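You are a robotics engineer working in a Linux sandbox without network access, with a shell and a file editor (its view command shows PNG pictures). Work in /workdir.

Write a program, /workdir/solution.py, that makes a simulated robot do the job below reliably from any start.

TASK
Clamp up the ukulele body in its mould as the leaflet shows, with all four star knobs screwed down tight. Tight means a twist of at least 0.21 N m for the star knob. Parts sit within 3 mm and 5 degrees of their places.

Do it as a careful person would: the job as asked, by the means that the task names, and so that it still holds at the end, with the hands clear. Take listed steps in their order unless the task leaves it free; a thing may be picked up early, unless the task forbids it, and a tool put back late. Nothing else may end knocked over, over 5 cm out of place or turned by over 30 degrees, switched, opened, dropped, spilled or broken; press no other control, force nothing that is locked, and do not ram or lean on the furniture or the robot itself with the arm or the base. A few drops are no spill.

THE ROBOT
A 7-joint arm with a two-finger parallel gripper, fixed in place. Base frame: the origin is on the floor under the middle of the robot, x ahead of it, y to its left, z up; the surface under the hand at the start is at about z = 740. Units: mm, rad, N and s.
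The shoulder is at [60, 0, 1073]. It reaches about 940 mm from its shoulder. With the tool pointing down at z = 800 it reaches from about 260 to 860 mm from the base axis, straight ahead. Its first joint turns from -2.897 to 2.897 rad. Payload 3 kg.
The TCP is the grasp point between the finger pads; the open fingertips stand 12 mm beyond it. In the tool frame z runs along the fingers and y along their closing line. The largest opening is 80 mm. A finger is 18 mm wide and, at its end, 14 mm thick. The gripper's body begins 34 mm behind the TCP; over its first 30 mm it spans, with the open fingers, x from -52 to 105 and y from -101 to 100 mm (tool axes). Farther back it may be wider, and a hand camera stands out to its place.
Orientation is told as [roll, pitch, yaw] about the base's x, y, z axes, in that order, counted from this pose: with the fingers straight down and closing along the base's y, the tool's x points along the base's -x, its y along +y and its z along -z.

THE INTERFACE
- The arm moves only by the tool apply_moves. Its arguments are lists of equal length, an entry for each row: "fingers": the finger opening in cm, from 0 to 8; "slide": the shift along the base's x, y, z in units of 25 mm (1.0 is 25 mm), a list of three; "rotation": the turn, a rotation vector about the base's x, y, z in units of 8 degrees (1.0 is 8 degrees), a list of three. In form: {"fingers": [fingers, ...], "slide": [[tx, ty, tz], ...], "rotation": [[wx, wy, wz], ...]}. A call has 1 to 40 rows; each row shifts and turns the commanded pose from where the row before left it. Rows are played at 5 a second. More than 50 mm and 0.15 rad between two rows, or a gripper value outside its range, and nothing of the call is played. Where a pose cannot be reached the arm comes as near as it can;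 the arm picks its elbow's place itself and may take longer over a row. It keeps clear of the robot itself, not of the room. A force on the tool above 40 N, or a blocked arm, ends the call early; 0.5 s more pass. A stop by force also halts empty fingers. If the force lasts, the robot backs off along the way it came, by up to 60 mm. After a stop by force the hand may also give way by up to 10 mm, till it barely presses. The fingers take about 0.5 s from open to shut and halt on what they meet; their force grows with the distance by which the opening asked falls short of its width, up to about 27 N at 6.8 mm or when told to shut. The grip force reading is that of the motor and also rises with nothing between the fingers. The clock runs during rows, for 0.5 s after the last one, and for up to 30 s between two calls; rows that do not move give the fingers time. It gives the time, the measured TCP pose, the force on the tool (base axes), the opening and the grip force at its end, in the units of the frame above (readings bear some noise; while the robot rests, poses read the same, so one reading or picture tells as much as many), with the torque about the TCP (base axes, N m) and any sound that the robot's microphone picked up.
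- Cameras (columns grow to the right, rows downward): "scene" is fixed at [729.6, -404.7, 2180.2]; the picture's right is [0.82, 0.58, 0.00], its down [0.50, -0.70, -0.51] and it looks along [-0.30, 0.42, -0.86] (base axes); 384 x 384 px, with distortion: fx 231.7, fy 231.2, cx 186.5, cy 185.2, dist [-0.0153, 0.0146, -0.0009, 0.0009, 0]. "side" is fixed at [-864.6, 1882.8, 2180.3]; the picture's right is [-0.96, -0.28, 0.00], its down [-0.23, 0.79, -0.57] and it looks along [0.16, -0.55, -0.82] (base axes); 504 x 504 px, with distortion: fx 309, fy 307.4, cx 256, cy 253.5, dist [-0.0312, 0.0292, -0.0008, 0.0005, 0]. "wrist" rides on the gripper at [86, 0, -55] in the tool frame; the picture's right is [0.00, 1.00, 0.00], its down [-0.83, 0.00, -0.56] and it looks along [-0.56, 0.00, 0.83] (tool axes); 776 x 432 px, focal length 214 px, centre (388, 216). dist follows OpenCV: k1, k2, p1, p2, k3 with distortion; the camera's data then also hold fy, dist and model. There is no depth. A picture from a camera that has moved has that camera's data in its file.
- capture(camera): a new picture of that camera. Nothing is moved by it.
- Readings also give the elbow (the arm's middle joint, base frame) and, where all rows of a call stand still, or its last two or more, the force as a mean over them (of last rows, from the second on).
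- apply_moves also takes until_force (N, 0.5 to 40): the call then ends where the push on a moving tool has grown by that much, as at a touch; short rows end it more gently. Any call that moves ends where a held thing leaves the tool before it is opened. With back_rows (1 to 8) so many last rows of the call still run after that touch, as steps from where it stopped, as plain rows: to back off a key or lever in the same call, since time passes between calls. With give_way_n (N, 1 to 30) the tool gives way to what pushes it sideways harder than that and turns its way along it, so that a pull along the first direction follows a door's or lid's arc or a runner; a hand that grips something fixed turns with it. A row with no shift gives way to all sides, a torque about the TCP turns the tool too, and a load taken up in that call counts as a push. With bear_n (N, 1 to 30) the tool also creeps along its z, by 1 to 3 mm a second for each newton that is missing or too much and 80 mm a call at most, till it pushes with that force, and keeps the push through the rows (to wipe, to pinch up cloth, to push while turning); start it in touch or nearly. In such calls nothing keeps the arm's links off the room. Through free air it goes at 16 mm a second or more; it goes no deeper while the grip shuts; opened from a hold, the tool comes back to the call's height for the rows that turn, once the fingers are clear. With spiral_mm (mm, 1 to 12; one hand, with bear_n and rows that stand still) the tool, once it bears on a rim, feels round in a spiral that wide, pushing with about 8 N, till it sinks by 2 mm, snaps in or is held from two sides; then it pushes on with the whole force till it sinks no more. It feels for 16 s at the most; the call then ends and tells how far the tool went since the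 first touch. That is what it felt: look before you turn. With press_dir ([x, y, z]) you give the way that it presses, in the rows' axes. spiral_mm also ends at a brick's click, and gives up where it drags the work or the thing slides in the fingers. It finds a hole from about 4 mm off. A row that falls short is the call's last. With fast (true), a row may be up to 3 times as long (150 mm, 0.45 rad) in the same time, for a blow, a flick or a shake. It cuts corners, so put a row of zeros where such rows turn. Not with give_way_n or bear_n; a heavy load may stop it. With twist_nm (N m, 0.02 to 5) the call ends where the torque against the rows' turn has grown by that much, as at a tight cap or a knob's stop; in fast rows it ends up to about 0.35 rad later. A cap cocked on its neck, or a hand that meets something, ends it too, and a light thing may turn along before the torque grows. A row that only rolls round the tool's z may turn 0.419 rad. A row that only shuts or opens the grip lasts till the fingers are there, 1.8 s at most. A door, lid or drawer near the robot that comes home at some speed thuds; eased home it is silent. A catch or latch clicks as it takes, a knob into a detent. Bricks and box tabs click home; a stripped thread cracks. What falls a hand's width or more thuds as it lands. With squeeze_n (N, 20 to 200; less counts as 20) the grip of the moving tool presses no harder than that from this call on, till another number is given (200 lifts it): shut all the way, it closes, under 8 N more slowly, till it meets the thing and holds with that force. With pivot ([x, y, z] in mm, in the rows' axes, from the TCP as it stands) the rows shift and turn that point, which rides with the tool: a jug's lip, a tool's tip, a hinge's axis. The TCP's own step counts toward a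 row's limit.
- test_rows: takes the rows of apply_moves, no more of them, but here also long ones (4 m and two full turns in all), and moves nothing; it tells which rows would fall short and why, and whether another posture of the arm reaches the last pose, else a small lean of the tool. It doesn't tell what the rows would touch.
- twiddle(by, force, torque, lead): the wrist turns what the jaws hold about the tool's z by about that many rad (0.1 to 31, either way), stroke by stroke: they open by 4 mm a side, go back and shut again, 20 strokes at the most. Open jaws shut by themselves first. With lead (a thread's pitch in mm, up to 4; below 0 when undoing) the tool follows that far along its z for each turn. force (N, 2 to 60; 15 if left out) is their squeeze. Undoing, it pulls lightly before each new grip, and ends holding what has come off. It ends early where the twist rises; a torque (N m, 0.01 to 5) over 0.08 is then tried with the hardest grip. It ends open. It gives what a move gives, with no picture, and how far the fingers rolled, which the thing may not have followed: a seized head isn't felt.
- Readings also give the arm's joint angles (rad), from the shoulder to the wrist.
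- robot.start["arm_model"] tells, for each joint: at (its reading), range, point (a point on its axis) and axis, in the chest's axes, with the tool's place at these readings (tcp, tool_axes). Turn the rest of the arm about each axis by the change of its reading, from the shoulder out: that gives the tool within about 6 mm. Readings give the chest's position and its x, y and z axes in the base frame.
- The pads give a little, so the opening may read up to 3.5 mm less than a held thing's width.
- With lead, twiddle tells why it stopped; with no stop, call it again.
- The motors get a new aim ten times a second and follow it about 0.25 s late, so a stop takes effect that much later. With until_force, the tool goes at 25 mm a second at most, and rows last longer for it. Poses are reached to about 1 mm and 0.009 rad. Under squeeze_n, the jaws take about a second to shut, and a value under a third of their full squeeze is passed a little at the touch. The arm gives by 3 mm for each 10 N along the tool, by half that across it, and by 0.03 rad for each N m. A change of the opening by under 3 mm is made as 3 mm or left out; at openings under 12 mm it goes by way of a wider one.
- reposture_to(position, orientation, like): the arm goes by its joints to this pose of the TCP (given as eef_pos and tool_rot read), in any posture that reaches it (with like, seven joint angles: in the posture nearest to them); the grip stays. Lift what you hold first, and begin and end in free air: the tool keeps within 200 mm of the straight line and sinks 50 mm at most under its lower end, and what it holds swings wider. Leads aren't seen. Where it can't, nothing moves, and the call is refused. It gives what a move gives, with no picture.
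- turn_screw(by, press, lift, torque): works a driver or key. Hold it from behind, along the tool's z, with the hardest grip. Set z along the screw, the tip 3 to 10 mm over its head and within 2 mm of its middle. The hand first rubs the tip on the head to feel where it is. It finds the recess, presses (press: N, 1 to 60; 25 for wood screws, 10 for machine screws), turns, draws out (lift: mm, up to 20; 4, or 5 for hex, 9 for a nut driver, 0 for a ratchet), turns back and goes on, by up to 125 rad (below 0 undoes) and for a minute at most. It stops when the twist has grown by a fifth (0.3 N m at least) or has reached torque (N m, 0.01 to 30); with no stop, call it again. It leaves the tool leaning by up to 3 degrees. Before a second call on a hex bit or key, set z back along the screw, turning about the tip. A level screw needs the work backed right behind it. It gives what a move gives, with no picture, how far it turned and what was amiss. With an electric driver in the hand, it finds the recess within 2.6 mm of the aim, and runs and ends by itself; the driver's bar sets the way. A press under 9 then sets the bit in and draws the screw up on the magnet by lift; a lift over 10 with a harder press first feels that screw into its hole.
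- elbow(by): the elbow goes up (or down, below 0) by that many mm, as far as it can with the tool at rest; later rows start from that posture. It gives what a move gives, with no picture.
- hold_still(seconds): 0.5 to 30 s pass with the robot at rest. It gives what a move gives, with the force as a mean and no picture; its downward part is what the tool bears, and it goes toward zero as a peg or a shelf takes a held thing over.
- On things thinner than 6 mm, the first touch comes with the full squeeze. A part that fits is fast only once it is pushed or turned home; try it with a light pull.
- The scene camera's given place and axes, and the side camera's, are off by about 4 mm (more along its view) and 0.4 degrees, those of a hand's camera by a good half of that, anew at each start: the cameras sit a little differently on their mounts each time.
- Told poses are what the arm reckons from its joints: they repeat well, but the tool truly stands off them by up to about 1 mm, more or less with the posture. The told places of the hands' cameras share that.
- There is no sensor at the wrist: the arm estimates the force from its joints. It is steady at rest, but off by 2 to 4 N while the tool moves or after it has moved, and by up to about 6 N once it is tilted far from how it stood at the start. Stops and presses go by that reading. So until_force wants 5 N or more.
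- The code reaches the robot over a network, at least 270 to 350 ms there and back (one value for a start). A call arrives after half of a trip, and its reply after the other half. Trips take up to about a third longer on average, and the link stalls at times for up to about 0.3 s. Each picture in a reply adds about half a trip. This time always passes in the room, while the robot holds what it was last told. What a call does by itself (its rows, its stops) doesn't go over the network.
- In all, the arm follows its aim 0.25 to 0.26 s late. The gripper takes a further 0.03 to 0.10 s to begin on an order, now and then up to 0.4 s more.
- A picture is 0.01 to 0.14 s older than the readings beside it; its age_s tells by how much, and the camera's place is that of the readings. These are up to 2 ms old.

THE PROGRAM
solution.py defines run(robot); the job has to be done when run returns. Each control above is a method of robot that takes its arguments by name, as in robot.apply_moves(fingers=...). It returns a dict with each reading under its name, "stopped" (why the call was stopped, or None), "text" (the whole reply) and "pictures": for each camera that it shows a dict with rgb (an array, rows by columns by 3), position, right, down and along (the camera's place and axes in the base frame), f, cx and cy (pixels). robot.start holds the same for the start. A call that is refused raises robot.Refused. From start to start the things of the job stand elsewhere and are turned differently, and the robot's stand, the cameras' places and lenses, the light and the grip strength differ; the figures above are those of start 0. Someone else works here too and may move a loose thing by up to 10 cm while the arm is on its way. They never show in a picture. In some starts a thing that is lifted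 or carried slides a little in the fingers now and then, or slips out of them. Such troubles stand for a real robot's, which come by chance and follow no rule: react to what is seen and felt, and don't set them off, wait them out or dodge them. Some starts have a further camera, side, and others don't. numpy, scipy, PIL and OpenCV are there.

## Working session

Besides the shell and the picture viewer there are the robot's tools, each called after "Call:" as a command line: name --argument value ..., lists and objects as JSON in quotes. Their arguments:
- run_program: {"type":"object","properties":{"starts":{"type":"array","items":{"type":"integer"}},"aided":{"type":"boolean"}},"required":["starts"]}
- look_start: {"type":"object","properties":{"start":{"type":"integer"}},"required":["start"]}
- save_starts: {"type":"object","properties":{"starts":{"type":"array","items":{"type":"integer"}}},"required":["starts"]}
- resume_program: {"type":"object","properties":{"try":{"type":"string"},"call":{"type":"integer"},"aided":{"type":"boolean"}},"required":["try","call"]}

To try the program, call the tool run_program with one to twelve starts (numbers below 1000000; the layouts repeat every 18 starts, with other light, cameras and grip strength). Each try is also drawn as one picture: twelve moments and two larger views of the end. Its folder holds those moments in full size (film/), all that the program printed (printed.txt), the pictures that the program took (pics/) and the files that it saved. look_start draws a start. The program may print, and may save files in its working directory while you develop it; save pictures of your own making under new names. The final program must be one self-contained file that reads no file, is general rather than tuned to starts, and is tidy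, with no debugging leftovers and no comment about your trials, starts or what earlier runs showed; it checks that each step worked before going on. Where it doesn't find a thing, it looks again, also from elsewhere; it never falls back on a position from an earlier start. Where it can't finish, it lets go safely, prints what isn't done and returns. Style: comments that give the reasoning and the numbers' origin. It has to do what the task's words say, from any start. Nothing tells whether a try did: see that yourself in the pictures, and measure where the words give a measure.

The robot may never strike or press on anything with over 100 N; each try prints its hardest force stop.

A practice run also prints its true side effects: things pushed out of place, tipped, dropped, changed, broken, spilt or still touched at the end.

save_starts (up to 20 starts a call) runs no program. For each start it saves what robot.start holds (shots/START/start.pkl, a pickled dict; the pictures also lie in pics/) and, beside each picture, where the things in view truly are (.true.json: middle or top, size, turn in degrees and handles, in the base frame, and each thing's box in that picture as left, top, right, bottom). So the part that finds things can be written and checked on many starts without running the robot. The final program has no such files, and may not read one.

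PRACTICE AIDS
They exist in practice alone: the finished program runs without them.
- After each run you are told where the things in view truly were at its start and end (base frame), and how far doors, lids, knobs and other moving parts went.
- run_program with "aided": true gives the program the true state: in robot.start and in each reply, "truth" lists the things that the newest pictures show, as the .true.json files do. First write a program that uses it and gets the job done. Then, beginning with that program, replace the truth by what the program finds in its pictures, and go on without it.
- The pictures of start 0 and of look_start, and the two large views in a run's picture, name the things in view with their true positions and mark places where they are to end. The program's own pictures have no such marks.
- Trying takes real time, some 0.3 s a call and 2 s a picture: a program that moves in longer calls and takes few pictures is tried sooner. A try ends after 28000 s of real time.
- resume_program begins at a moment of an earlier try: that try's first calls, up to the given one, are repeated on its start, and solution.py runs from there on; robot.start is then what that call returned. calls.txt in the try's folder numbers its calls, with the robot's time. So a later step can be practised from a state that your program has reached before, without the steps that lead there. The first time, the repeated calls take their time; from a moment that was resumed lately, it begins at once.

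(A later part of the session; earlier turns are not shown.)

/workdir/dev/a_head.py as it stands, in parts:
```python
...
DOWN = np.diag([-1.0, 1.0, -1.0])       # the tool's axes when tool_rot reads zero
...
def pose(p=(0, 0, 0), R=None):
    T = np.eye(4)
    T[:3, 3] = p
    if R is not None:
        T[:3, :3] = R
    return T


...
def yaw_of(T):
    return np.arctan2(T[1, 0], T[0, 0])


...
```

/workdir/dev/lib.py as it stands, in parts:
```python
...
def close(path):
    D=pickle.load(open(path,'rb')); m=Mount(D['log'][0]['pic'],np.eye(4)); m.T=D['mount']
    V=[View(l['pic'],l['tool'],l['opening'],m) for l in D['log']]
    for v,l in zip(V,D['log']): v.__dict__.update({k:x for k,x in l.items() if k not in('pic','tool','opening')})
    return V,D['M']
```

```bash
cd /workdir; sed -n '/^\[91 /,/^\[101 /p' runs/025_start0/log.txt | grep -v guesses | cut -c1-330; python3 - <<'EOF'
exec(open('/workdir/dev/lib.py').read())
V,M=close('runs/025_start0/close.pkl')
for k in range(84,101): print(k+1,V[k].call,V[k].tool[:3,3],V[k].q,round(np.degrees(yaw_of(V[k].tool@pose(R=DOWN)))))
V,M=close('runs/025_start8/close.pkl')
for k in range(80,len(V)):
    if V[k].tool[0,3]<340 and V[k].tool[1,3]<200: print(k+1,V[k].call,V[k].tool[:3,3],V[k].q,round(np.degrees(yaw_of(V[k].tool@pose(R=DOWN)))))
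EOF
```

```text
[91 c440 815s]   held [-0.11  0.23 -0.6 ] [ 0.05 -1.01 -0.06] 0.83 19.9
[91 c440 815s]   mould [-0.84 -0.49  0.19] [ 0.04  0.06 -0.26] 0.94
[92 c444 818s]   held [-0.05  0.02  0.06] [-0.07  0.02 -0.02] 0.84 19.9
[92 c444 818s]   enter 0 None [1.2 1.7 1.4] heights -4.39 -4.21 [ 0.92 -0.21 10.8   0.16  0.33 -0.12]
[92 c445 818s]   down None [-0.7  1.9  2.8] [ 0.62 -0.1   2.6   0.16  0.33 -0.12]
[93 c449 820s]   refit washer [-0.55 -0.4  -0.13 -0.   -0.01  0.  ] 0.83
[93 c449 820s]   refit washer [-1.31 -0.34 -2.54 -1.11 -0.67  0.33] 0.82
[93 c449 820s] == washer 0.83 0.82 [-0.55 -0.4  -0.13 -0.   -0.01  0.  ] [-0.7  -0.44  0.06 -0.95 -0.35  0.21]
[93 c449 823s] plan washer stops 0 cost 3.32 grip [0. 0. 9.] [0. 1. 0.] tilt [0. 0.]
[94 c452 825s]   refit washer [ 0.59  0.49 -0.16 -0.04 -0.2  -0.09] 0.92
[94 c455 826s]   gripped 19.9 [0.5 1.2 2.2] [-0.25  0.03  0.86  0.38  0.    0.08]
[94 c457 830s] TROUBLE the arm didn't get where it was sent 19.9 [-99.63  66.45 891.2 ] ad) | joints allow a turn about the tool's z of: [0.0, -3.316] | chest position: [-0.1, 0.0, 1072.9] | chest axes: [[1.0, 0.0, 0.0], [0.0, 1.0, 0.0], [0.0, 0.0, 1.0]]
[94 c459 832s] TROUBLE the arm didn't get where it was sent 19.6 [  21.16 -289.39  774.3 ] ] | joints allow a turn about the tool's z of: [4.014, -3.316] | chest position: [-0.1, 0.0, 1072.9] | chest axes: [[1.0, 0.0, 0.0], [0.0, 1.0, 0.0], [0.0, 0.0, 1.0]]
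[95 c463 836s]   held [ 0.06  0.08 -0.51] [-1.49 -0.27 -0.1 ] 0.82 19.6
[95 c465 837s]   set down None [-0.3  2.3  0.9] [ 1.55 -0.75 -0.35  0.08  0.2   0.13]
[96 c469 840s]   refit washer [ 1.53 -0.43 -0.06 -0.07 -0.36  0.72] 0.92
[96 c469 842s] plan washer stops 0 cost 7.78 grip [ 0.   0.  11.4] [0. 1. 0.] tilt [0. 0.]
[97 c472 844s]   refit washer [ 0.14 -0.47 -0.26 -0.3  -0.3  -0.01] 0.92
[97 c475 846s]   gripped 20.6 [-0.5  1.1  0.5] [-0.07 -0.36 -0.04  0.18  0.18  0.38]
[97 c477 850s] TROUBLE the arm didn't get where it was sent 20.6 [-97.88  39.45 892.1 ] s allow a turn about the tool's z of: [1.222, -2.618] | chest position: [-0.1, 0.1, 1072.9] | chest axes: [[1.0, 0.0001, 0.0], [-0.0001, 1.0, 0.0], [0.0, 0.0, 1.0]]
[97 c479 853s] TROUBLE the arm didn't get where it was sent 20.6 [  20.76 -289.29  776.4 ] ] | joints allow a turn about the tool's z of: [4.014, -3.316] | chest position: [-0.1, 0.0, 1072.9] | chest axes: [[1.0, 0.0, 0.0], [0.0, 1.0, 0.0], [0.0, 0.0, 1.0]]
[98 c484 857s]   held [-0.25  0.34 -0.75] [ 0.34 -0.24 -0.05] 0.85 20.6
[98 c486 858s]   set down None [-1.   1.8  2.4] [ 0.5  -0.49 -0.1   0.06  0.36 -0.05]
[99 c490 861s]   refit washer [ 0.32 -0.3  -0.11 -0.12 -0.22  3.12] 0.92
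[99 c490 863s] plan washer stops 0 cost 7.79 grip [ 0.   0.  11.4] [0. 1. 0.] tilt [0. 0.]
[100 c493 865s]   refit washer [ 0.32 -0.52  0.25 -0.33 -0.24  0.17] 0.9
[100 c496 866s]   gripped 19.6 [-1.9  0.5  2. ] [ 0.25  0.25  0.16  0.32 -0.02  0.01]
[100 c498 870s] TROUBLE the arm didn't get where it was sent 19.6 [-103.45   56.26  890.1 ] oints allow a turn about the tool's z of: [1.571, 0.0] | chest position: [0.0, 0.0, 1072.9] | chest axes: [[1.0, 0.0001, 0.0], [-0.0001, 1.0, 0.0], [0.0, 0.0, 1.0]]
[100 c500 873s]   unwind [ 1.24 -0.96 -1.97  2.35 -1.33  0.89 -0.29] [-0.72  0.35  0.09  2.47 -0.1   0.32 -1.06] 280.05
[100 c501 876s]   unwound [-0.71  0.35  0.09  2.47 -0.1   0.32 -1.06] [-0.3   0.   -0.2   0.04  0.16  0.11]
[101 c503 877s]   held [ 0.14  0.41 -0.18] [ 0.48 -0.57 -0.07] 0.74 19.6
85 407 [422.2 -53.8 860.7] [-0.17 -0.07  0.03  2.85  0.04  0.35 -0.18] 0
86 413 [425.2 -53.9 860.1] [-0.17 -0.07  0.02  2.84  0.04  0.35 -0.18] 0
87 419 [424.7 -54.3 860. ] [-0.17 -0.07  0.02  2.84  0.02  0.34 -0.17] 0
88 425 [425.4 -53.6 856.5] [-0.16 -0.05  0.02  2.84  0.04  0.32 -0.18] 0
89 430 [422.6 -52.7 873.8] [-0.16 -0.13  0.02  2.85  0.04  0.38 -0.18] 0
90 433 [369.3 401.6 823.6] [ 0.47  0.37  0.41  2.36 -0.33  0.47  0.1 ] 60
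91 440 [530.3  77.  865.7] [ 0.03  0.17  0.13  2.48 -0.04  0.5   0.19] 0
92 444 [531.1  75.  851.8] [ 0.03  0.21  0.12  2.46 -0.04  0.5   0.19] 0
93 449 [531.6  75.4 888. ] [ 0.02  0.12  0.13  2.46 -0.01  0.59  0.17] 0
94 452 [439.9 401.9 823.5] [ 0.39  0.47  0.4   2.19 -0.36  0.54  0.01] 60
95 463 [ 448.7 -270.5  793. ] [-1.08  0.4   0.4   2.45 -0.46  0.35 -0.8 ] 30
96 469 [ 449.3 -268.9  810.8] [-1.08  0.34  0.41  2.47 -0.43  0.36 -0.81] 30
97 472 [ 450.1 -270.   815.6] [-1.04  0.32  0.38  2.47 -0.32  0.38 -0.38] 1
98 484 [ 448.7 -270.4  795.8] [-0.95  0.37  0.29  2.46 -0.33  0.34 -0.89] 30
99 490 [ 449.3 -270.1  810.6] [-0.97  0.33  0.33  2.46 -0.28  0.39 -0.93] 30
100 493 [ 448.9 -270.8  816.2] [-0.77  0.3   0.14  2.48 -0.11  0.37 -0.06] -27
101 503 [ 448.6 -270.9  795.6] [-0.71  0.35  0.09  2.47 -0.1   0.32 -1.06] 30
88 386 [324.6 126.6 865.1] [-0.13 -0.36  0.77  3.03  0.6   0.44 -3.08] 180
89 390 [325.2 125.9 852.3] [-0.17 -0.28  0.79  3.02  0.56  0.39 -3.07] 180
90 395 [324.9 126.1 888. ] [-0.09 -0.47  0.71  3.02  0.58  0.58 -3.08] 180
97 431 [324.   -3.9 865.6] [-0.98 -1.08  1.43  3.03  1.37  1.1  -0.85] 0
98 435 [325.   -3.2 852.1] [-1.02 -1.03  1.49  3.02  1.43  1.06 -0.89] 0
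99 440 [325.2  -5.2 888.6] [-0.96 -1.11  1.3   3.02  1.27  1.17 -0.84] 0
119 535 [324.7 126.  873.7] [-0.12 -0.41  0.76  3.03  0.6   0.49 -2.04] 120
120 539 [324.5 126.2 858.9] [-0.14 -0.32  0.78  3.03  0.59  0.4  -2.02] 119
121 544 [324.2 127.1 901.1] [-0.07 -0.54  0.7   3.02  0.59  0.63 -2.02] 119
133 610 [325.3  -4.3 872.8] [-0.94 -1.    1.35  3.03  1.28  1.02 -2.91] 120
134 614 [325.2  -4.3 859. ] [-0.99 -0.97  1.43  3.03  1.36  0.99 -2.94] 120
135 619 [325.2  -4.6 902.3] [-0.91 -1.14  1.24  3.03  1.21  1.18 -2.89] 120
```

```bash
cd /workdir; ls; ls dev; wc -l dev/[a-w]_*.py; cat dev/build.sh; cat dev/x4.py dev/x7.py; cat dev/rep.sh
```

```text
__pycache__
dev
pics
runs
shots
solution.py
start0
v
a_head.py
alltruth.pkl
b_shape.py
base0.py
build.sh
c_parts.py
c_zkit.py
d_vision.py
e_arm.py
f_find.py
f_plan.py
fix0.pkl
g_cell.py
h_job.py
leaflets.pkl
lib.py
m1.py
m2.py
m3.py
m4.py
m5.py
m6.py
mkstate.py
mlib.py
mould.pkl
rep.sh
sub.py
surveys.pkl
t1.py
t10.py
t11.py
t12.py
t13.py
t14.py
t15.py
t16.py
t17.py
t18.py
t19.py
t2.py
t20.py
t21.py
t22.py
t23.py
t24.py
t25.py
t26.py
t27.py
t28.py
t29.py
t3.py
t30.py
t4.py
t5.py
t6.py
t7.py
t8.py
t9.py
tri.py
truth0.py
v1.py
v2.py
vis.py
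x1.py
x2.py
x3.py
x4.py
x5.py
x6.py
x7.py
x8.py
xs.py
   89 dev/a_head.py
  134 dev/b_shape.py
  100 dev/c_parts.py
  171 dev/c_zkit.py
  251 dev/d_vision.py
  303 dev/e_arm.py
   89 dev/f_find.py
  143 dev/f_plan.py
  180 dev/g_cell.py
  352 dev/h_job.py
 1812 total
#!/bin/bash
cd /workdir; cat dev/[a-w]_*.py "$@" > solution.py; python3 -m py_compile solution.py


import pickle, time, traceback, base64, zlib
LOG=[]; STATES=[]; OUT=open('log.txt','w'); DEG=np.array([1,1,1,57.3,57.3,57.3]); CALLS=[0]; T0=time.time()
np.set_printoptions(precision=2,suppress=True,linewidth=200)
STATE=None
def say(*a):
    print(f'[{len(LOG)} c{CALLS[0]} {time.time()-T0:.0f}s]',*[round(float(x),2) if isinstance(x,(float,np.floating)) else x for x in a],file=OUT,flush=True)
class Counted:
    def __init__(s,r): s._r=r; s.start=r.start; s.Refused=r.Refused
    def __getattr__(s,n):
        f=getattr(s._r,n)
        def g(**k):
            CALLS[0]+=1; r=f(**k); t=r.get('text','')
            if r.get('stopped') and not any(x in r['stopped'] for x in ('torque',)): say('   STOP',n,r['stopped'][:150],r.get('eef_pos'),r.get('force'))
            for line in t.split('\n'):
                if line.startswith(('sound','heard','micro')): say('   SOUND',line[:100])
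            return r
        return g
def logged(w):
    arm=w.arm
    def look():
        arm.rest(); r=arm.robot.capture(camera='wrist'); v=View(r['pictures']['wrist'],arm.tool,arm.opening,arm.mount)
        LOG.append(dict(pic=r['pictures']['wrist'],tool=arm.tool,opening=arm.opening,truth=r.get('truth'),q=arm.joints,parts=[(p.T,p.held if p is w.load else None) for p in w.parts],done=[p.done for p in w.parts],call=CALLS[0],leaflet=w.leaflet.T)); return v
    arm.look=look
def restored(robot):
    S=pickle.loads(zlib.decompress(base64.b64decode(STATE))); r=Counted(robot); CALLS[0]=S['call']
    r.start=dict(S['start'],**{k:v for k,v in robot.start.items() if k!='pictures'}); r.start['chest position']=S['start']['chest position']; r.start['chest axes']=S['start']['chest axes']
    w=Job(r); w.arm.mount.T=S['mount']; w.mould.T=w.board.T=S['M']; w.leaflet.T=S['leaflet']; w.arm.fingers=w.arm.opening
    for p,(T,H),d in zip(w.parts,S['parts'],S['done']):
        p.T,p.done,p.held=T,d,H
        if H is not None: w.load=p; w.arm.fingers=0
    return w
def main(w):
    (w.work if STATE is None else w.assemble)(); w.withdraw(100); print('done')
def run(robot):
    cv2.setNumThreads(1)
    w=Job(Counted(robot)) if STATE is None else restored(robot); logged(w)
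    try: main(w)
    except Exception: say(traceback.format_exc()); print(traceback.format_exc()[-300:])
    finally:
        pickle.dump(dict(log=LOG,M=w.mould.T,mount=w.arm.mount.T),open('close.pkl','wb'))
Job.run_down=lambda s,k: None
Job.tighten=lambda s: None
#!/bin/bash
# summary of the newest runs
cd /workdir; n=$(ls runs | tail -1 | cut -c1-3); n=${1:-$n}
for r in runs/${n}_*; do echo "$r: $(grep -c '\] == ' $r/log.txt) checks; last: $(tail -1 $r/log.txt | cut -c1-110)"; grep "TROUBLE\|Error\|SOUND\|plan.*stops [^0]\|STOP.*\(40 N\|block\|left\)" $r/log.txt | sed 's/ grip \[.*\] tilt/ tilt/; s/ | chest.*//; s/\] [^]]*joints allow.*/]/' | cut -c1-140 | head -${2:-25}; done
```

```bash
cd /workdir; cat dev/a_head.py dev/b_shape.py dev/c_parts.py dev/c_zkit.py
```

```text
import functools
import itertools

import cv2
import numpy as np
from scipy.interpolate import CubicSpline
from scipy.spatial.distance import cdist
from scipy.spatial.transform import Rotation

# ----------------------------------------------------------------------------
# Poses: 4 x 4 matrices, mm and rad
# ----------------------------------------------------------------------------
X, Y, Z = np.eye(3)
DOWN = np.diag([-1.0, 1.0, -1.0])       # the tool's axes when tool_rot reads zero
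CORNERS = np.array(list(itertools.product((False, True), repeat=3)))
deg = np.radians


def unit(v):
    v = np.asarray(v, float)
    return v / np.maximum(np.linalg.norm(v, axis=-1, keepdims=True), 1e-12)


def rot(vector):
    return Rotation.from_rotvec(vector).as_matrix()


def rotvec(matrix):
    return Rotation.from_matrix(matrix).as_rotvec()


def squared(axes):
    """The rotation nearest to three rounded axes."""
    u, _, vt = np.linalg.svd(axes)
    return u @ vt


def pose(p=(0, 0, 0), R=None):
    T = np.eye(4)
    T[:3, 3] = p
    if R is not None:
        T[:3, :3] = R
    return T


def flat(x, y, z, yaw=0.0):
    return pose((x, y, z), rot(Z * yaw))


def inv(T):
    return pose(-T[:3, :3].T @ T[:3, 3], T[:3, :3].T)


def carry(T, points):
    return np.asarray(points, float) @ T[:3, :3].T + T[:3, 3]


def shifted(T, by):
    return pose(T[:3, 3] + by, T[:3, :3])


def raised(T, by):
    return shifted(T, Z * by)


def nudged(T, step):
    """T after a shift step[:3] and a turn step[3:] about its own origin."""
    return pose(T[:3, 3] + step[:3], rot(step[3:]) @ T[:3, :3])


def gap(A, B):
    """The step that takes pose A to pose B."""
    return np.r_[B[:3, 3] - A[:3, 3], rotvec(B[:3, :3] @ A[:3, :3].T)]


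def apart(A, B):
    """Distance and angle between two poses."""
    step = gap(A, B)
    return np.linalg.norm(step[:3]), np.linalg.norm(step[3:])


def yaw_of(T):
    return np.arctan2(T[1, 0], T[0, 0])


def wrap(angle):
    return (angle + np.pi) % (2 * np.pi) - np.pi


# ----------------------------------------------------------------------------
# Shapes: every thing is a stack of prisms
# ----------------------------------------------------------------------------
def circle(x, y, diameter, n=16):
    a = np.arange(n) * 2 * np.pi / n
    return np.c_[x + diameter / 2 * np.cos(a), y + diameter / 2 * np.sin(a)]


def rectangle(x0, x1, y0, y1):
    return np.array([[x0, y0], [x1, y0], [x1, y1], [x0, y1]], float)


def anticlockwise(ring):
    ring = np.asarray(ring, float)
    nxt = np.roll(ring, -1, 0)
    return ring if np.sum(ring[:, 0] * nxt[:, 1] - ring[:, 1] * nxt[:, 0]) > 0 else ring[::-1]


class Prism:
    """An outline with holes, drawn up from z0 to z1. `lines` names the edges worth
    looking for in a picture: t(op), b(ottom), u(pright)."""

    def __init__(self, outline, z0, z1, holes=(), lines="tbu"):
        rings = [anticlockwise(outline)] + [anticlockwise(h)[::-1] for h in holes]
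        self.z0, self.z1, self.lines = z0, z1, lines
        self.a = np.vstack(rings)
        self.d = np.vstack([np.roll(r, -1, 0) - r for r in rings])
        self.length = np.linalg.norm(self.d, axis=1)
        self.normal = unit(self.d[:, ::-1] * [1, -1])
        first = np.cumsum([0] + [len(r) for r in rings])
        self.before = np.concatenate([np.roll(np.arange(len(r)), 1) + k for r, k in zip(rings, first)])
        self.sharp = np.sum(self.normal * self.normal[self.before], 1) < np.cos(deg(50))
        self.low, self.high = np.r_[self.a.min(0), z0], np.r_[self.a.max(0), z1]
        self.middle = (self.low + self.high) / 2

    def along_outline(self, spacing):
        ends = np.cumsum(self.length)
        count = max(4, int(ends[-1] / spacing))
        s = (np.arange(count) + 0.5) * ends[-1] / count
        k = np.searchsorted(ends, s)
        return self.a[k] + self.d[k] * (1 - (ends[k] - s) / self.length[k])[:, None], k

    def edges(self, eye, spacing):
        """Points on the edges that face the eye, their directions, the way out of the
        body at each, and whether it lies on the contour (only one of its faces shows)."""
        facing = np.sum((eye[:2] - self.a) * self.normal, 1) > 0
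        xy, k = self.along_outline(spacing)
        rows = [np.zeros((0, 10))]
        for letter, z, up in (("t", self.z1, 1), ("b", self.z0, -1)):
            if letter in self.lines:
                cap = (eye[2] - z) * up > 0
                one = np.ones(len(k))
                row = np.c_[xy, z * one, unit(self.d[k]), 0 * one, self.normal[k], up * one, facing[k] != cap]
                rows.append(row[facing[k] | cap])
        if "u" in self.lines:
            contour = facing != facing[self.before]
            count = max(2, int((self.z1 - self.z0) / spacing))
            z = self.z0 + (np.arange(count) + 0.5) / count * (self.z1 - self.z0)
            for i in np.flatnonzero(contour | (facing & self.sharp)):
                out = unit(self.normal[i] + self.normal[self.before[i]])
                row = np.tile(np.r_[self.a[i], 0, Z, out, 0, contour[i]], (count, 1))
                row[:, 2] = z
                rows.append(row)
        return np.vstack(rows)

    def covers(self, xy):
        """Which points lie within the outline (even-odd rule)."""
        dy = xy[:, None, 1] - self.a[:, 1]
        across = (dy < 0) != (dy < self.d[:, 1])
        slope = self.d[:, 0] / np.where(self.d[:, 1] == 0, 1, self.d[:, 1])
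        return np.sum(across & (xy[:, None, 0] < self.a[:, 0] + dy * slope), 1) % 2 == 1

    def hides(self, points, eye):
        """Which points the prism hides from the eye."""
        ray = eye - points
        ray[np.abs(ray) < 1e-9] = 1e-9
        t0, t1 = (self.low - points) / ray, (self.high - points) / ray
        enter, leave = np.minimum(t0, t1).max(1), np.maximum(t0, t1).min(1)
        hidden = np.zeros(len(points), bool)
        near = np.flatnonzero((leave > np.maximum(enter, 0)) & (enter < 1))
        if len(near):
            p, r = points[near], ray[near]
            wx, wy = self.a[:, 0] - p[:, :1], self.a[:, 1] - p[:, 1:2]
            det = r[:, :1] * self.d[:, 1] - r[:, 1:2] * self.d[:, 0] + 1e-12
            t = (wx * self.d[:, 1] - wy * self.d[:, 0]) / det
            s = (wx * r[:, 1:2] - wy * r[:, :1]) / det
            z = p[:, 2:] + t * r[:, 2:]
            wall = (t > 0) & (t < 1) & (s >= 0) & (s <= 1) & (z > self.z0) & (z < self.z1)
            middle = (np.maximum(enter[near], 0) + np.minimum(leave[near], 1)) / 2
            hidden[near] = wall.any(1) | self.covers((p + r * middle[:, None])[:, :2])
        return hidden

    def skin(self, spacing=10.0):
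        """Points all over the prism, by default closer together than a fingertip is wide."""
        xy = np.vstack([self.along_outline(min(spacing, 4))[0], self.a[self.sharp]])
        heights = np.linspace(self.z0, self.z1, int((self.z1 - self.z0) / spacing) + 2)
        cell = min(spacing, 7)
        grid = np.mgrid[self.low[0]:self.high[0]:cell, self.low[1]:self.high[1]:cell].reshape(2, -1).T
        layers = [(xy, z) for z in heights] + [(grid[self.covers(grid)], z) for z in (self.z0, self.z1)]
        return np.vstack([np.c_[xy, np.full(len(xy), z)] for xy, z in layers])


def box(x0, x1, y0, y1, z0, z1, **more):
    return Prism(rectangle(x0, x1, y0, y1), z0, z1, **more)


def brick(dx, dy, dz, **more):
    return box(-dx / 2, dx / 2, -dy / 2, dy / 2, -dz / 2, dz / 2, **more)


def hidden_by(bodies, points, eye):
    """Which points any of the (prisms, pose) pairs hides from the eye."""
    hidden = np.zeros(len(points), bool)
    for prisms, T in bodies:
        back = inv(T)
        local, local_eye = carry(back, points), carry(back, eye)
        for prism in prisms:
            hidden |= prism.hides(local, local_eye)
    return hidden


class Thing:
    """A shape and the pose at which it was last seen or left (None where that isn't known).
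    `screen` is the shape with which it hides other things."""

    def __init__(self, name, shape, T=None, screen=None):
        self.name, self.shape, self.T, self.screen = name, shape, T, screen or shape
        self.skin = np.vstack([prism.skin() for prism in shape])
        self.low, self.high = self.skin.min(0), self.skin.max(0)

    def bottom(self, T):
        return carry(T, self.skin)[:, 2].min()


# ----------------------------------------------------------------------------
# The kit, as measured from pictures. The mould's frame has its origin under the
# mould's middle at floor level, y towards TAIL and x towards the clamp bars.
# A part's own origin is its middle; sides and soundboard share the cavity's x, y.
# ----------------------------------------------------------------------------
BENCH, BOARD, FLOOR, RIM = 740.0, 752.7, 762.4, 798.2      # tops of bench, workboard, cavity floor, mould
PIN_TOP, RIM_PIN_TOP, STUD_TOP = 776.4, 823.0, 846.0
THREAD, PITCH = 5.7, 1.0      # a knob slips down its M6 stud to this height above its seat
SIDE_TOP = FLOOR + 50
BAR_TOP = SIDE_TOP + 2.5 + 16
BOARD_X, BOARD_Y = (-138.0, 232.0), 460.0
STUDS = [(x, y) for y in (56.0, -74.0) for x in (103.0, -103.0)]
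NECK_PIN, TAIL_PIN, WAIST_PINS, RIM_PINS = -100.1, 104.1, -26.4, 134.0
# Half of the cavity's outline, from neck to tail.
CAVITY_POINTS = [(0, -117.2), (19.9, -116.4), (39.6, -111.5), (52.9, -102.9), (60.3, -89.9), (62.2, -77),
                 (60.3, -61.2), (54.4, -44.3), (51.1, -25), (54.7, -8.3), (64.7, 8), (76.3, 26.8), (83.2, 44.6),
                 (84.7, 60), (81.9, 78), (72.3, 95.4), (57.3, 107.3), (39.8, 113.6), (20, 116.6), (0, 117.2)]
POCKETS = [(50.6, -80.0), (43.2, -8.0), (73.3, 55.0)]      # inner end (x) and middle (y) of each


def body_outline(outwards=0.0, n=48):
    """The cavity's outline moved outwards; points 0 to n are its +x half."""
    half = np.array(CAVITY_POINTS, float)
    loop = np.vstack([half, half[-2::-1] * [-1, 1]])
    t = np.r_[0, np.cumsum(np.linalg.norm(np.diff(loop, axis=0), axis=1))]
    spline, s = CubicSpline(t, loop, bc_type="periodic"), np.linspace(0, t[-1], 2 * n, endpoint=False)
    return spline(s) + outwards * unit(spline(s, 1))[:, ::-1] * [1, -1]


def mould_shape():
    cavity = body_outline()
    shape = [Prism(rectangle(-118, 118, -152, 152), BOARD, RIM, holes=[cavity], lines="t"),
             Prism(cavity, BOARD, FLOOR, lines="")]
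    shape += [Prism(circle(x, y, 6, 8), RIM, STUD_TOP, lines="u") for x, y in STUDS]
    shape += [Prism(circle(0, y, 6, 8), RIM, RIM_PIN_TOP, lines="") for y in (-RIM_PINS, RIM_PINS)]
    pins = [(0, NECK_PIN), (0, TAIL_PIN), (25, WAIST_PINS), (-25, WAIST_PINS)]
    return shape + [Prism(circle(x, y, 4, 8), FLOOR, PIN_TOP, lines="") for x, y in pins]


def side_shape(hand):
    """A bent side for the +x (hand 1) or -x (hand -1) half: 2.4 thick, 0.5 inside the cavity."""
    outer, inner = body_outline(-0.5)[:49], body_outline(-2.9)[:49]
    outer[[0, -1], 0] = inner[[0, -1], 0] = 0.5
    shape = [Prism(np.vstack([outer, inner[::-1]]) * [hand, 1], -25, 25)]
    for x, y in POCKETS:
        for y0, y1, top in ((y - 7.5, y - 4, 23.9), (y + 4, y + 7.5, 23.9), (y - 4, y + 4, 14.4)):
            wall = np.interp([y0, y1], inner[:, 1], inner[:, 0]) + 0.5
            outline = np.array([[x, y0], [wall[0], y0], [wall[1], y1], [x, y1]])
            shape.append(Prism(outline * [hand, 1], 8.2, top, lines="t" if top > 20 else ""))
    return shape


def soundboard_shape():
    half = body_outline(1.2)[:49]
    half = half[half[:, 0] > 15]
    half = np.vstack([[12, -145], [12, -118.1], half, [12, 118.1], [12, 145]])
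    holes = [circle(0, -44, 44, 28), circle(0, RIM_PINS, 6.6, 12), circle(0, -RIM_PINS, 6.6, 12)]
    return [Prism(np.vstack([half, half[::-1] * [-1, 1]]), -1.25, 1.25, holes=holes, lines="t")]


MOULD = mould_shape()
WORKBOARD = [box(*BOARD_X, -BOARD_Y, BOARD_Y, BENCH, BOARD, lines="t")]
SOUNDBOARD = soundboard_shape()
BAR = [brick(234, 24, 16, holes=[circle(-103, 0, 7.8, 12), circle(103, 0, 7.8, 12)])]
WASHER = [Prism(circle(0, 0, 22, 24), -1.5, 1.5, holes=[circle(0, 0, 6.6, 12)], lines="t")]

NECK_BLOCK = [brick(43.6, 21.7, 49, holes=[circle(0, 0, 6.6, 12)])]
TAIL_BLOCK = [brick(35.8, 14, 49, holes=[circle(0, 0, 6.4, 12)])]
SPREADER = [brick(95.6, 18.6, 24, holes=[circle(x, 0, 7, 12) for x in (-25, 25)])]
LOBES = 13.6 + 1.6 * np.cos(np.arange(36) * np.pi / 3)      # six lobes, one of them on the x axis
KNOB = [Prism(circle(0, 0, 2, 36) * LOBES[:, None], -2, 9.5, holes=[circle(0, 0, 6.2, 12)]),
        Prism(circle(0, 0, 15.2), -9.5, -2, holes=[circle(0, 0, 6.2, 12)], lines="bu")]

# The hand, in the tool's frame. Its shadow is drawn a little large, to mask it in pictures.
HAND_SHADOW_FRAME = pose(R=np.c_[Y, Z, X])


def hand_shadow(opening):
    finger = np.array([[-1, 13], [15.5, 13], [16, -6], [30, -26], [32, -60], [4, -60], [4, -28], [8, -22],
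                       [6, -10], [-1, -10]]) + [opening / 2, 0]
    return [Prism(finger, -10.5, 10.5), Prism(finger * [-1, 1], -10.5, 10.5), box(-104, 104, -100, -34, -22, 22)]


# The workboard has fixed rests for bars, braces, soundboard and washers. Those of the soundboard
# are drawn 1.5 low, because a fingertip has to come right down to one of them.
BAR_HOMES = [flat(x, 0, 786.7, np.pi / 2) for x in (157, 209)]
WASHER_HOMES = [flat(-58 + 70 * k, 382, 764.2) for k in range(4)]
RESTS = ([box(x - 17, x + 17, y - 8, y + 8, BOARD, 778.7, lines="t") for x in (157, 209) for y in (-70, 70)]
         + [box(x - 4, x + 4, -440, -416, BOARD, 760.8, lines="t") for x in (-81, 15, 112.5, 181.5)]
         + [box(135, 159, y - 4, y + 4, BOARD, 760.8, lines="t") for y in (-375, -315)]
         + [box(x - 5, x + 5, 233, 303, BOARD, 765.1, lines="t") for x in (-38, 62)]
         + [Prism(circle(*T[:2, 3], 10), BOARD, 762.7, lines="t") for T in WASHER_HOMES])

# The leaflet is an A3 card that leans back at 62 degrees on a prop. It is a prism on its side:
# LEAFLET_FRAME takes it to a level frame under the middle of its foot, x towards its back.
LEAFLET = [Prism([[0, 2.5], [1, 2], [140, 264], [139, 264.5]], -210, 210),
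           Prism([[2, 2], [190, 0], [140, 262]], -209, 209, lines="")]
LEAFLET_FRAME = pose(R=np.c_[X, Z, -Y])


# ----------------------------------------------------------------------------
# The parts: where each waits, where it belongs and how it is held
# ----------------------------------------------------------------------------
class Grip:
    """The tool's pose in a part's frame, the width between the pads, and how much it is disliked.
    In a grip that is `askew` the part may turn as the pads close on it."""

    def __init__(self, at, closing, width, approach=-Z, cost=0.0, askew=False):
        y = unit(closing)
        self.T, self.width, self.cost = pose(at, np.c_[np.cross(y, approach), y, approach]), width, cost
        # Room for a millimetre or two of error on each side; under 12 mm the jaws take a detour.
        self.before, self.after = max(13, width + 8), max(13, width + 5)
        # The pads give by up to 3.5 mm.
        self.askew, self.least = askew, 1.0 if askew else max(width / 2, width - 5)


def from_above(at, closing, width, cost=0.0, leans=(0,)):
    """Grips from above with the camera on either side, leaning about the closing line."""
    return [Grip(at, side * np.array(closing, float), width, rot(unit(closing) * deg(lean)) @ -Z, cost + abs(lean) / 10)
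            for side in (1, -1) for lean in leans]


def all_round(middle, size, axis):
    """Grips on two opposite faces of a box, from every direction and on any patch of them."""
    closing, u, v = np.roll(np.eye(3), -axis, 0)
    half = np.array(size) / 2

    def face(across):
        return np.array([a * u + b * v for a in across(half @ u) for b in across(half @ v)])

    samples, grips = face(lambda h: np.linspace(-h, h, int(h) + 3)), []
    # On a small face the pad's middle may well lie beyond the edge. A long part held far from its middle swings.
    patches = face(lambda h: np.linspace(-1, 1, 5) * (h + 3.5 if h < 8 else h if h < 60 else 30))
    for angle, patch in itertools.product(deg([a + b for a in range(0, 360, 90) for b in (0, 18, 36, 45, 54, 72)]), patches):
        approach = rot(closing * angle) @ u
        # A pad is 18 mm square with its middle 3 mm beyond the TCP. It needs a span to hold a part
        # against turning, and the part has to stay short of the palm, which is 34 mm behind the TCP.
        local = (samples - patch) @ np.c_[np.cross(closing, approach), approach]
        under = local[np.abs(local).max(1) < 8]
        span = np.linalg.norm(np.ptp(under, axis=0)) if len(under) else 0
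        if span > 6 and np.all((local[:, 1] > -33) | (np.abs(local[:, 0]) > 60)):
            cost = 12 / span + np.linalg.norm(patch) / 40
            grips += [Grip(middle + patch - 3 * approach, side * closing, size[axis], approach, cost) for side in (1, -1)]
    return grips


def turns(count, over=False):
    """The turns about z, and the flips, that leave a part looking the same."""
    return np.array([pose(R=rot(Z * 2 * np.pi * k / count) @ flip)
                     for k in range(count) for flip in ([np.eye(3), rot(X * np.pi)] if over else [np.eye(3)])])


class Part(Thing):
    """`home` (its rest on the workboard, if it has one) and `seat` are in the mould's frame. `depth` is
    how far it slides from meeting its pins or pocket to its seat, `over` the height at which it is clear
    of all. `grips` serve to seat it. `ups` are its directions that may point up when it lies loose, and
    `faces` the box and the closing axes by which it can be turned over."""

    def __init__(self, name, shape, home, seat, twins, grips, depth, over, ups=(Z,), faces=()):
        super().__init__(name, shape)
        self.home, self.seat, self.twins, self.grips = home, seat, twins, grips
        self.depth, self.over, self.ups, self.faces = depth, over, ups, faces
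        self.radius = np.linalg.norm(self.high - self.low) / 2
        self.middle = (self.low + self.high) / 2
        self.held = None      # its pose in the tool's frame while it is in the hand
        self.last_seen = None
        self.done = False

    def holds(self):
        """The grips that serve to move it about on the bench."""
        return self.grips + [grip for face in self.faces for grip in all_round(*face)]

    def centre(self, T=None):
        return carry(self.T if T is None else T, self.middle)

    def strays(self, T, other):
        """How far each corner of the part at T is from its place at another pose."""
        corners = np.where(CORNERS, self.low, self.high)
        return carry(T, corners) - carry(other, corners)

    def stances(self, ups, step):
        """The part resting on the origin, with each of these directions up and turned by steps of about `step`."""
        count, kept = 12 * int(np.ceil(np.pi / 6 / step)), np.zeros((0, 3, 3))
        for up, k in itertools.product(ups, range(count)):
            R = rot(Z * 2 * np.pi * k / count) @ Rotation.align_vectors([Z], [up])[0].as_matrix()
            # The trace tells the angle between two rotations: twins of a kept one are left out.
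            if np.einsum("kij,tij->kt", kept, R @ self.twins[:, :3, :3]).max(initial=0) < 1 + 2 * np.cos(3 / count):
                kept = np.vstack([kept, R[None]])
        return [pose(-R @ self.middle * [1, 1, 0] - Z * self.bottom(pose(R=R)), R) for R in kept]


LEANS = (0, -12, 12, -24, 24)


def side(hand):
    # Held by its wall between two pockets, near its centre of mass. 14 mm of it stand out of the mould.
    wall = body_outline(-1.7)[:49]
    grips = []
    for y, cost in ((20, 0), (32, 1), (-50, 3)):
        k = np.argmin(np.abs(wall[:, 1] - y))
        along = wall[k + 1] - wall[k - 1]
        grips += from_above((hand * wall[k, 0], wall[k, 1], 26.5), (hand * along[1], -along[0], 0), 2.4, cost)
    home = flat(0, -285, BOARD + 25, -np.pi / 2) @ flat(15 * hand, -1.1, 0)
    return Part("bent side", side_shape(hand), home, flat(0, 0, FLOOR + 25), turns(1), grips, RIM - FLOOR, 55)


def block(name, shape, y):
    # The fingers sit off the middle, away from the wall, and high, to keep the hand's body above the studs.
    size = 2 * shape[0].high
    grips = [g for off in (-4.5, 4.5) for g in from_above((0, off, 26.5), X, size[0], 0, LEANS)]
    return Part(name, shape, None, flat(0, y, FLOOR + 24.5), turns(2, True), grips, PIN_TOP - FLOOR, 62,
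                (Z, Y, X), [(0 * Z, size, axis) for axis in range(3)])


def spreader():
    return Part("waist spreader", SPREADER, None, flat(0, WAIST_PINS, FLOOR + 12), turns(2, True),
                from_above((0, 0, 12), Y, 18.6, 0, LEANS), PIN_TOP - FLOOR, 62,
                (Z, Y, X), [(0 * Z, 2 * SPREADER[0].high, axis) for axis in (1, 2)])


def brace(name, length, home, y):
    # The fingertips stay just above the rests. At the medium brace's middle the neck block is in their way.
    grips = [g for off in (0, -34, 34) for g in from_above((off, 0, 8.5), Y, 7, abs(off) / 20, LEANS)]
    return Part(name, [brick(length, 7, 10)], home, flat(0, y, SIDE_TOP - 5.6), turns(2, True), grips, 9.5, 20,
                (Z, Y, X), [(0 * Z, (length, 7, 10), axis) for axis in (1, 2)])


def soundboard():
    # One finger goes into the sound hole and the other to the waist, where the two edges are nearest.
    # Each flat pad bridges a hollow edge and so stands off it a little. A rest runs under the hole's
    # edge, so the fingertips end level with the underside; higher still if it lies on the bare bench.
    grips = []
    for hand, (z, cost) in itertools.product((1, -1), ((10.5, 0), (11.7, 3))):
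        closing = unit([hand * 52.7, 11.5, 0])
        grips += from_above(np.array([0, -44, z]) + 37.4 * closing, closing, 34.6, cost)
    return Part("soundboard", SOUNDBOARD, flat(32, 268, 767.9, np.pi / 2), flat(0, 0, SIDE_TOP + 1.25), turns(1),
                grips, RIM_PIN_TOP - SIDE_TOP, 18)


def bar(home, y):
    grips = from_above((0, 0, 7.5), Y, 24, 0, (0,))
    return Part("clamp bar", BAR, home, flat(0, y, BAR_TOP - 8), turns(2, True), grips, STUD_TOP - BAR_TOP + 16, 40,
                (Z, Y, X), [(0 * Z, 2 * BAR[0].high, axis) for axis in (1, 2)])


def washer(home, x, y):
    # The second grip is for a washer that has fallen flat on the bench.
    grips = from_above((0, 0, 9), Y, 22, 0, (0, -12, 12)) + from_above((0, 0, 11.4), Y, 22, 2)
    return Part("washer", WASHER, home, flat(x, y, BAR_TOP + 1.5), turns(12), grips, STUD_TOP - BAR_TOP, 24)


def knob(x, y):
    # Best held on two lobes a side. Beside the workboard's edge it may have to be held askew, or high up.
    grips = [g for spin, width, cost in ((90, 26.8, 0), (0, 30.4, 0.7), (15, 29.5, 1), (-15, 29.5, 1))
             for z, more in ((8, 0), (12.5, 0.7), (16.5, 2)) for g in from_above(z * Z, rot(Z * deg(spin)) @ X, width, cost + more)]
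    # It may lie on its top, on two lobes, or slant on two lobes and the boss. It is turned over by two lobes' tips.
    return Part("star knob", KNOB, None, flat(x, y, BAR_TOP + 3 + 9.5), turns(6), grips,
                STUD_TOP - BAR_TOP - 3, 22, (Z, Y, -Z, unit([0, 0.8, 0.6])), [(3.75 * Z, (30.4, 2, 11.5), 0)])


def kit():
    """All parts, in the leaflet's order."""
    return ([side(1), side(-1), block("neck block", NECK_BLOCK, NECK_PIN), block("tail block", TAIL_BLOCK, TAIL_PIN),
             spreader(), brace("long brace", 160.5, flat(-33, -428, 765.8), 55),
             brace("short brace", 100, flat(147, -345, 765.8, np.pi / 2), -8),
             brace("medium brace", 115, flat(147, -428, 765.8), -80), soundboard(),
             bar(BAR_HOMES[0], 56), bar(BAR_HOMES[1], -74)]
            + [washer(home, *stud) for home, stud in zip(WASHER_HOMES, STUDS)] + [knob(*stud) for stud in STUDS])
```

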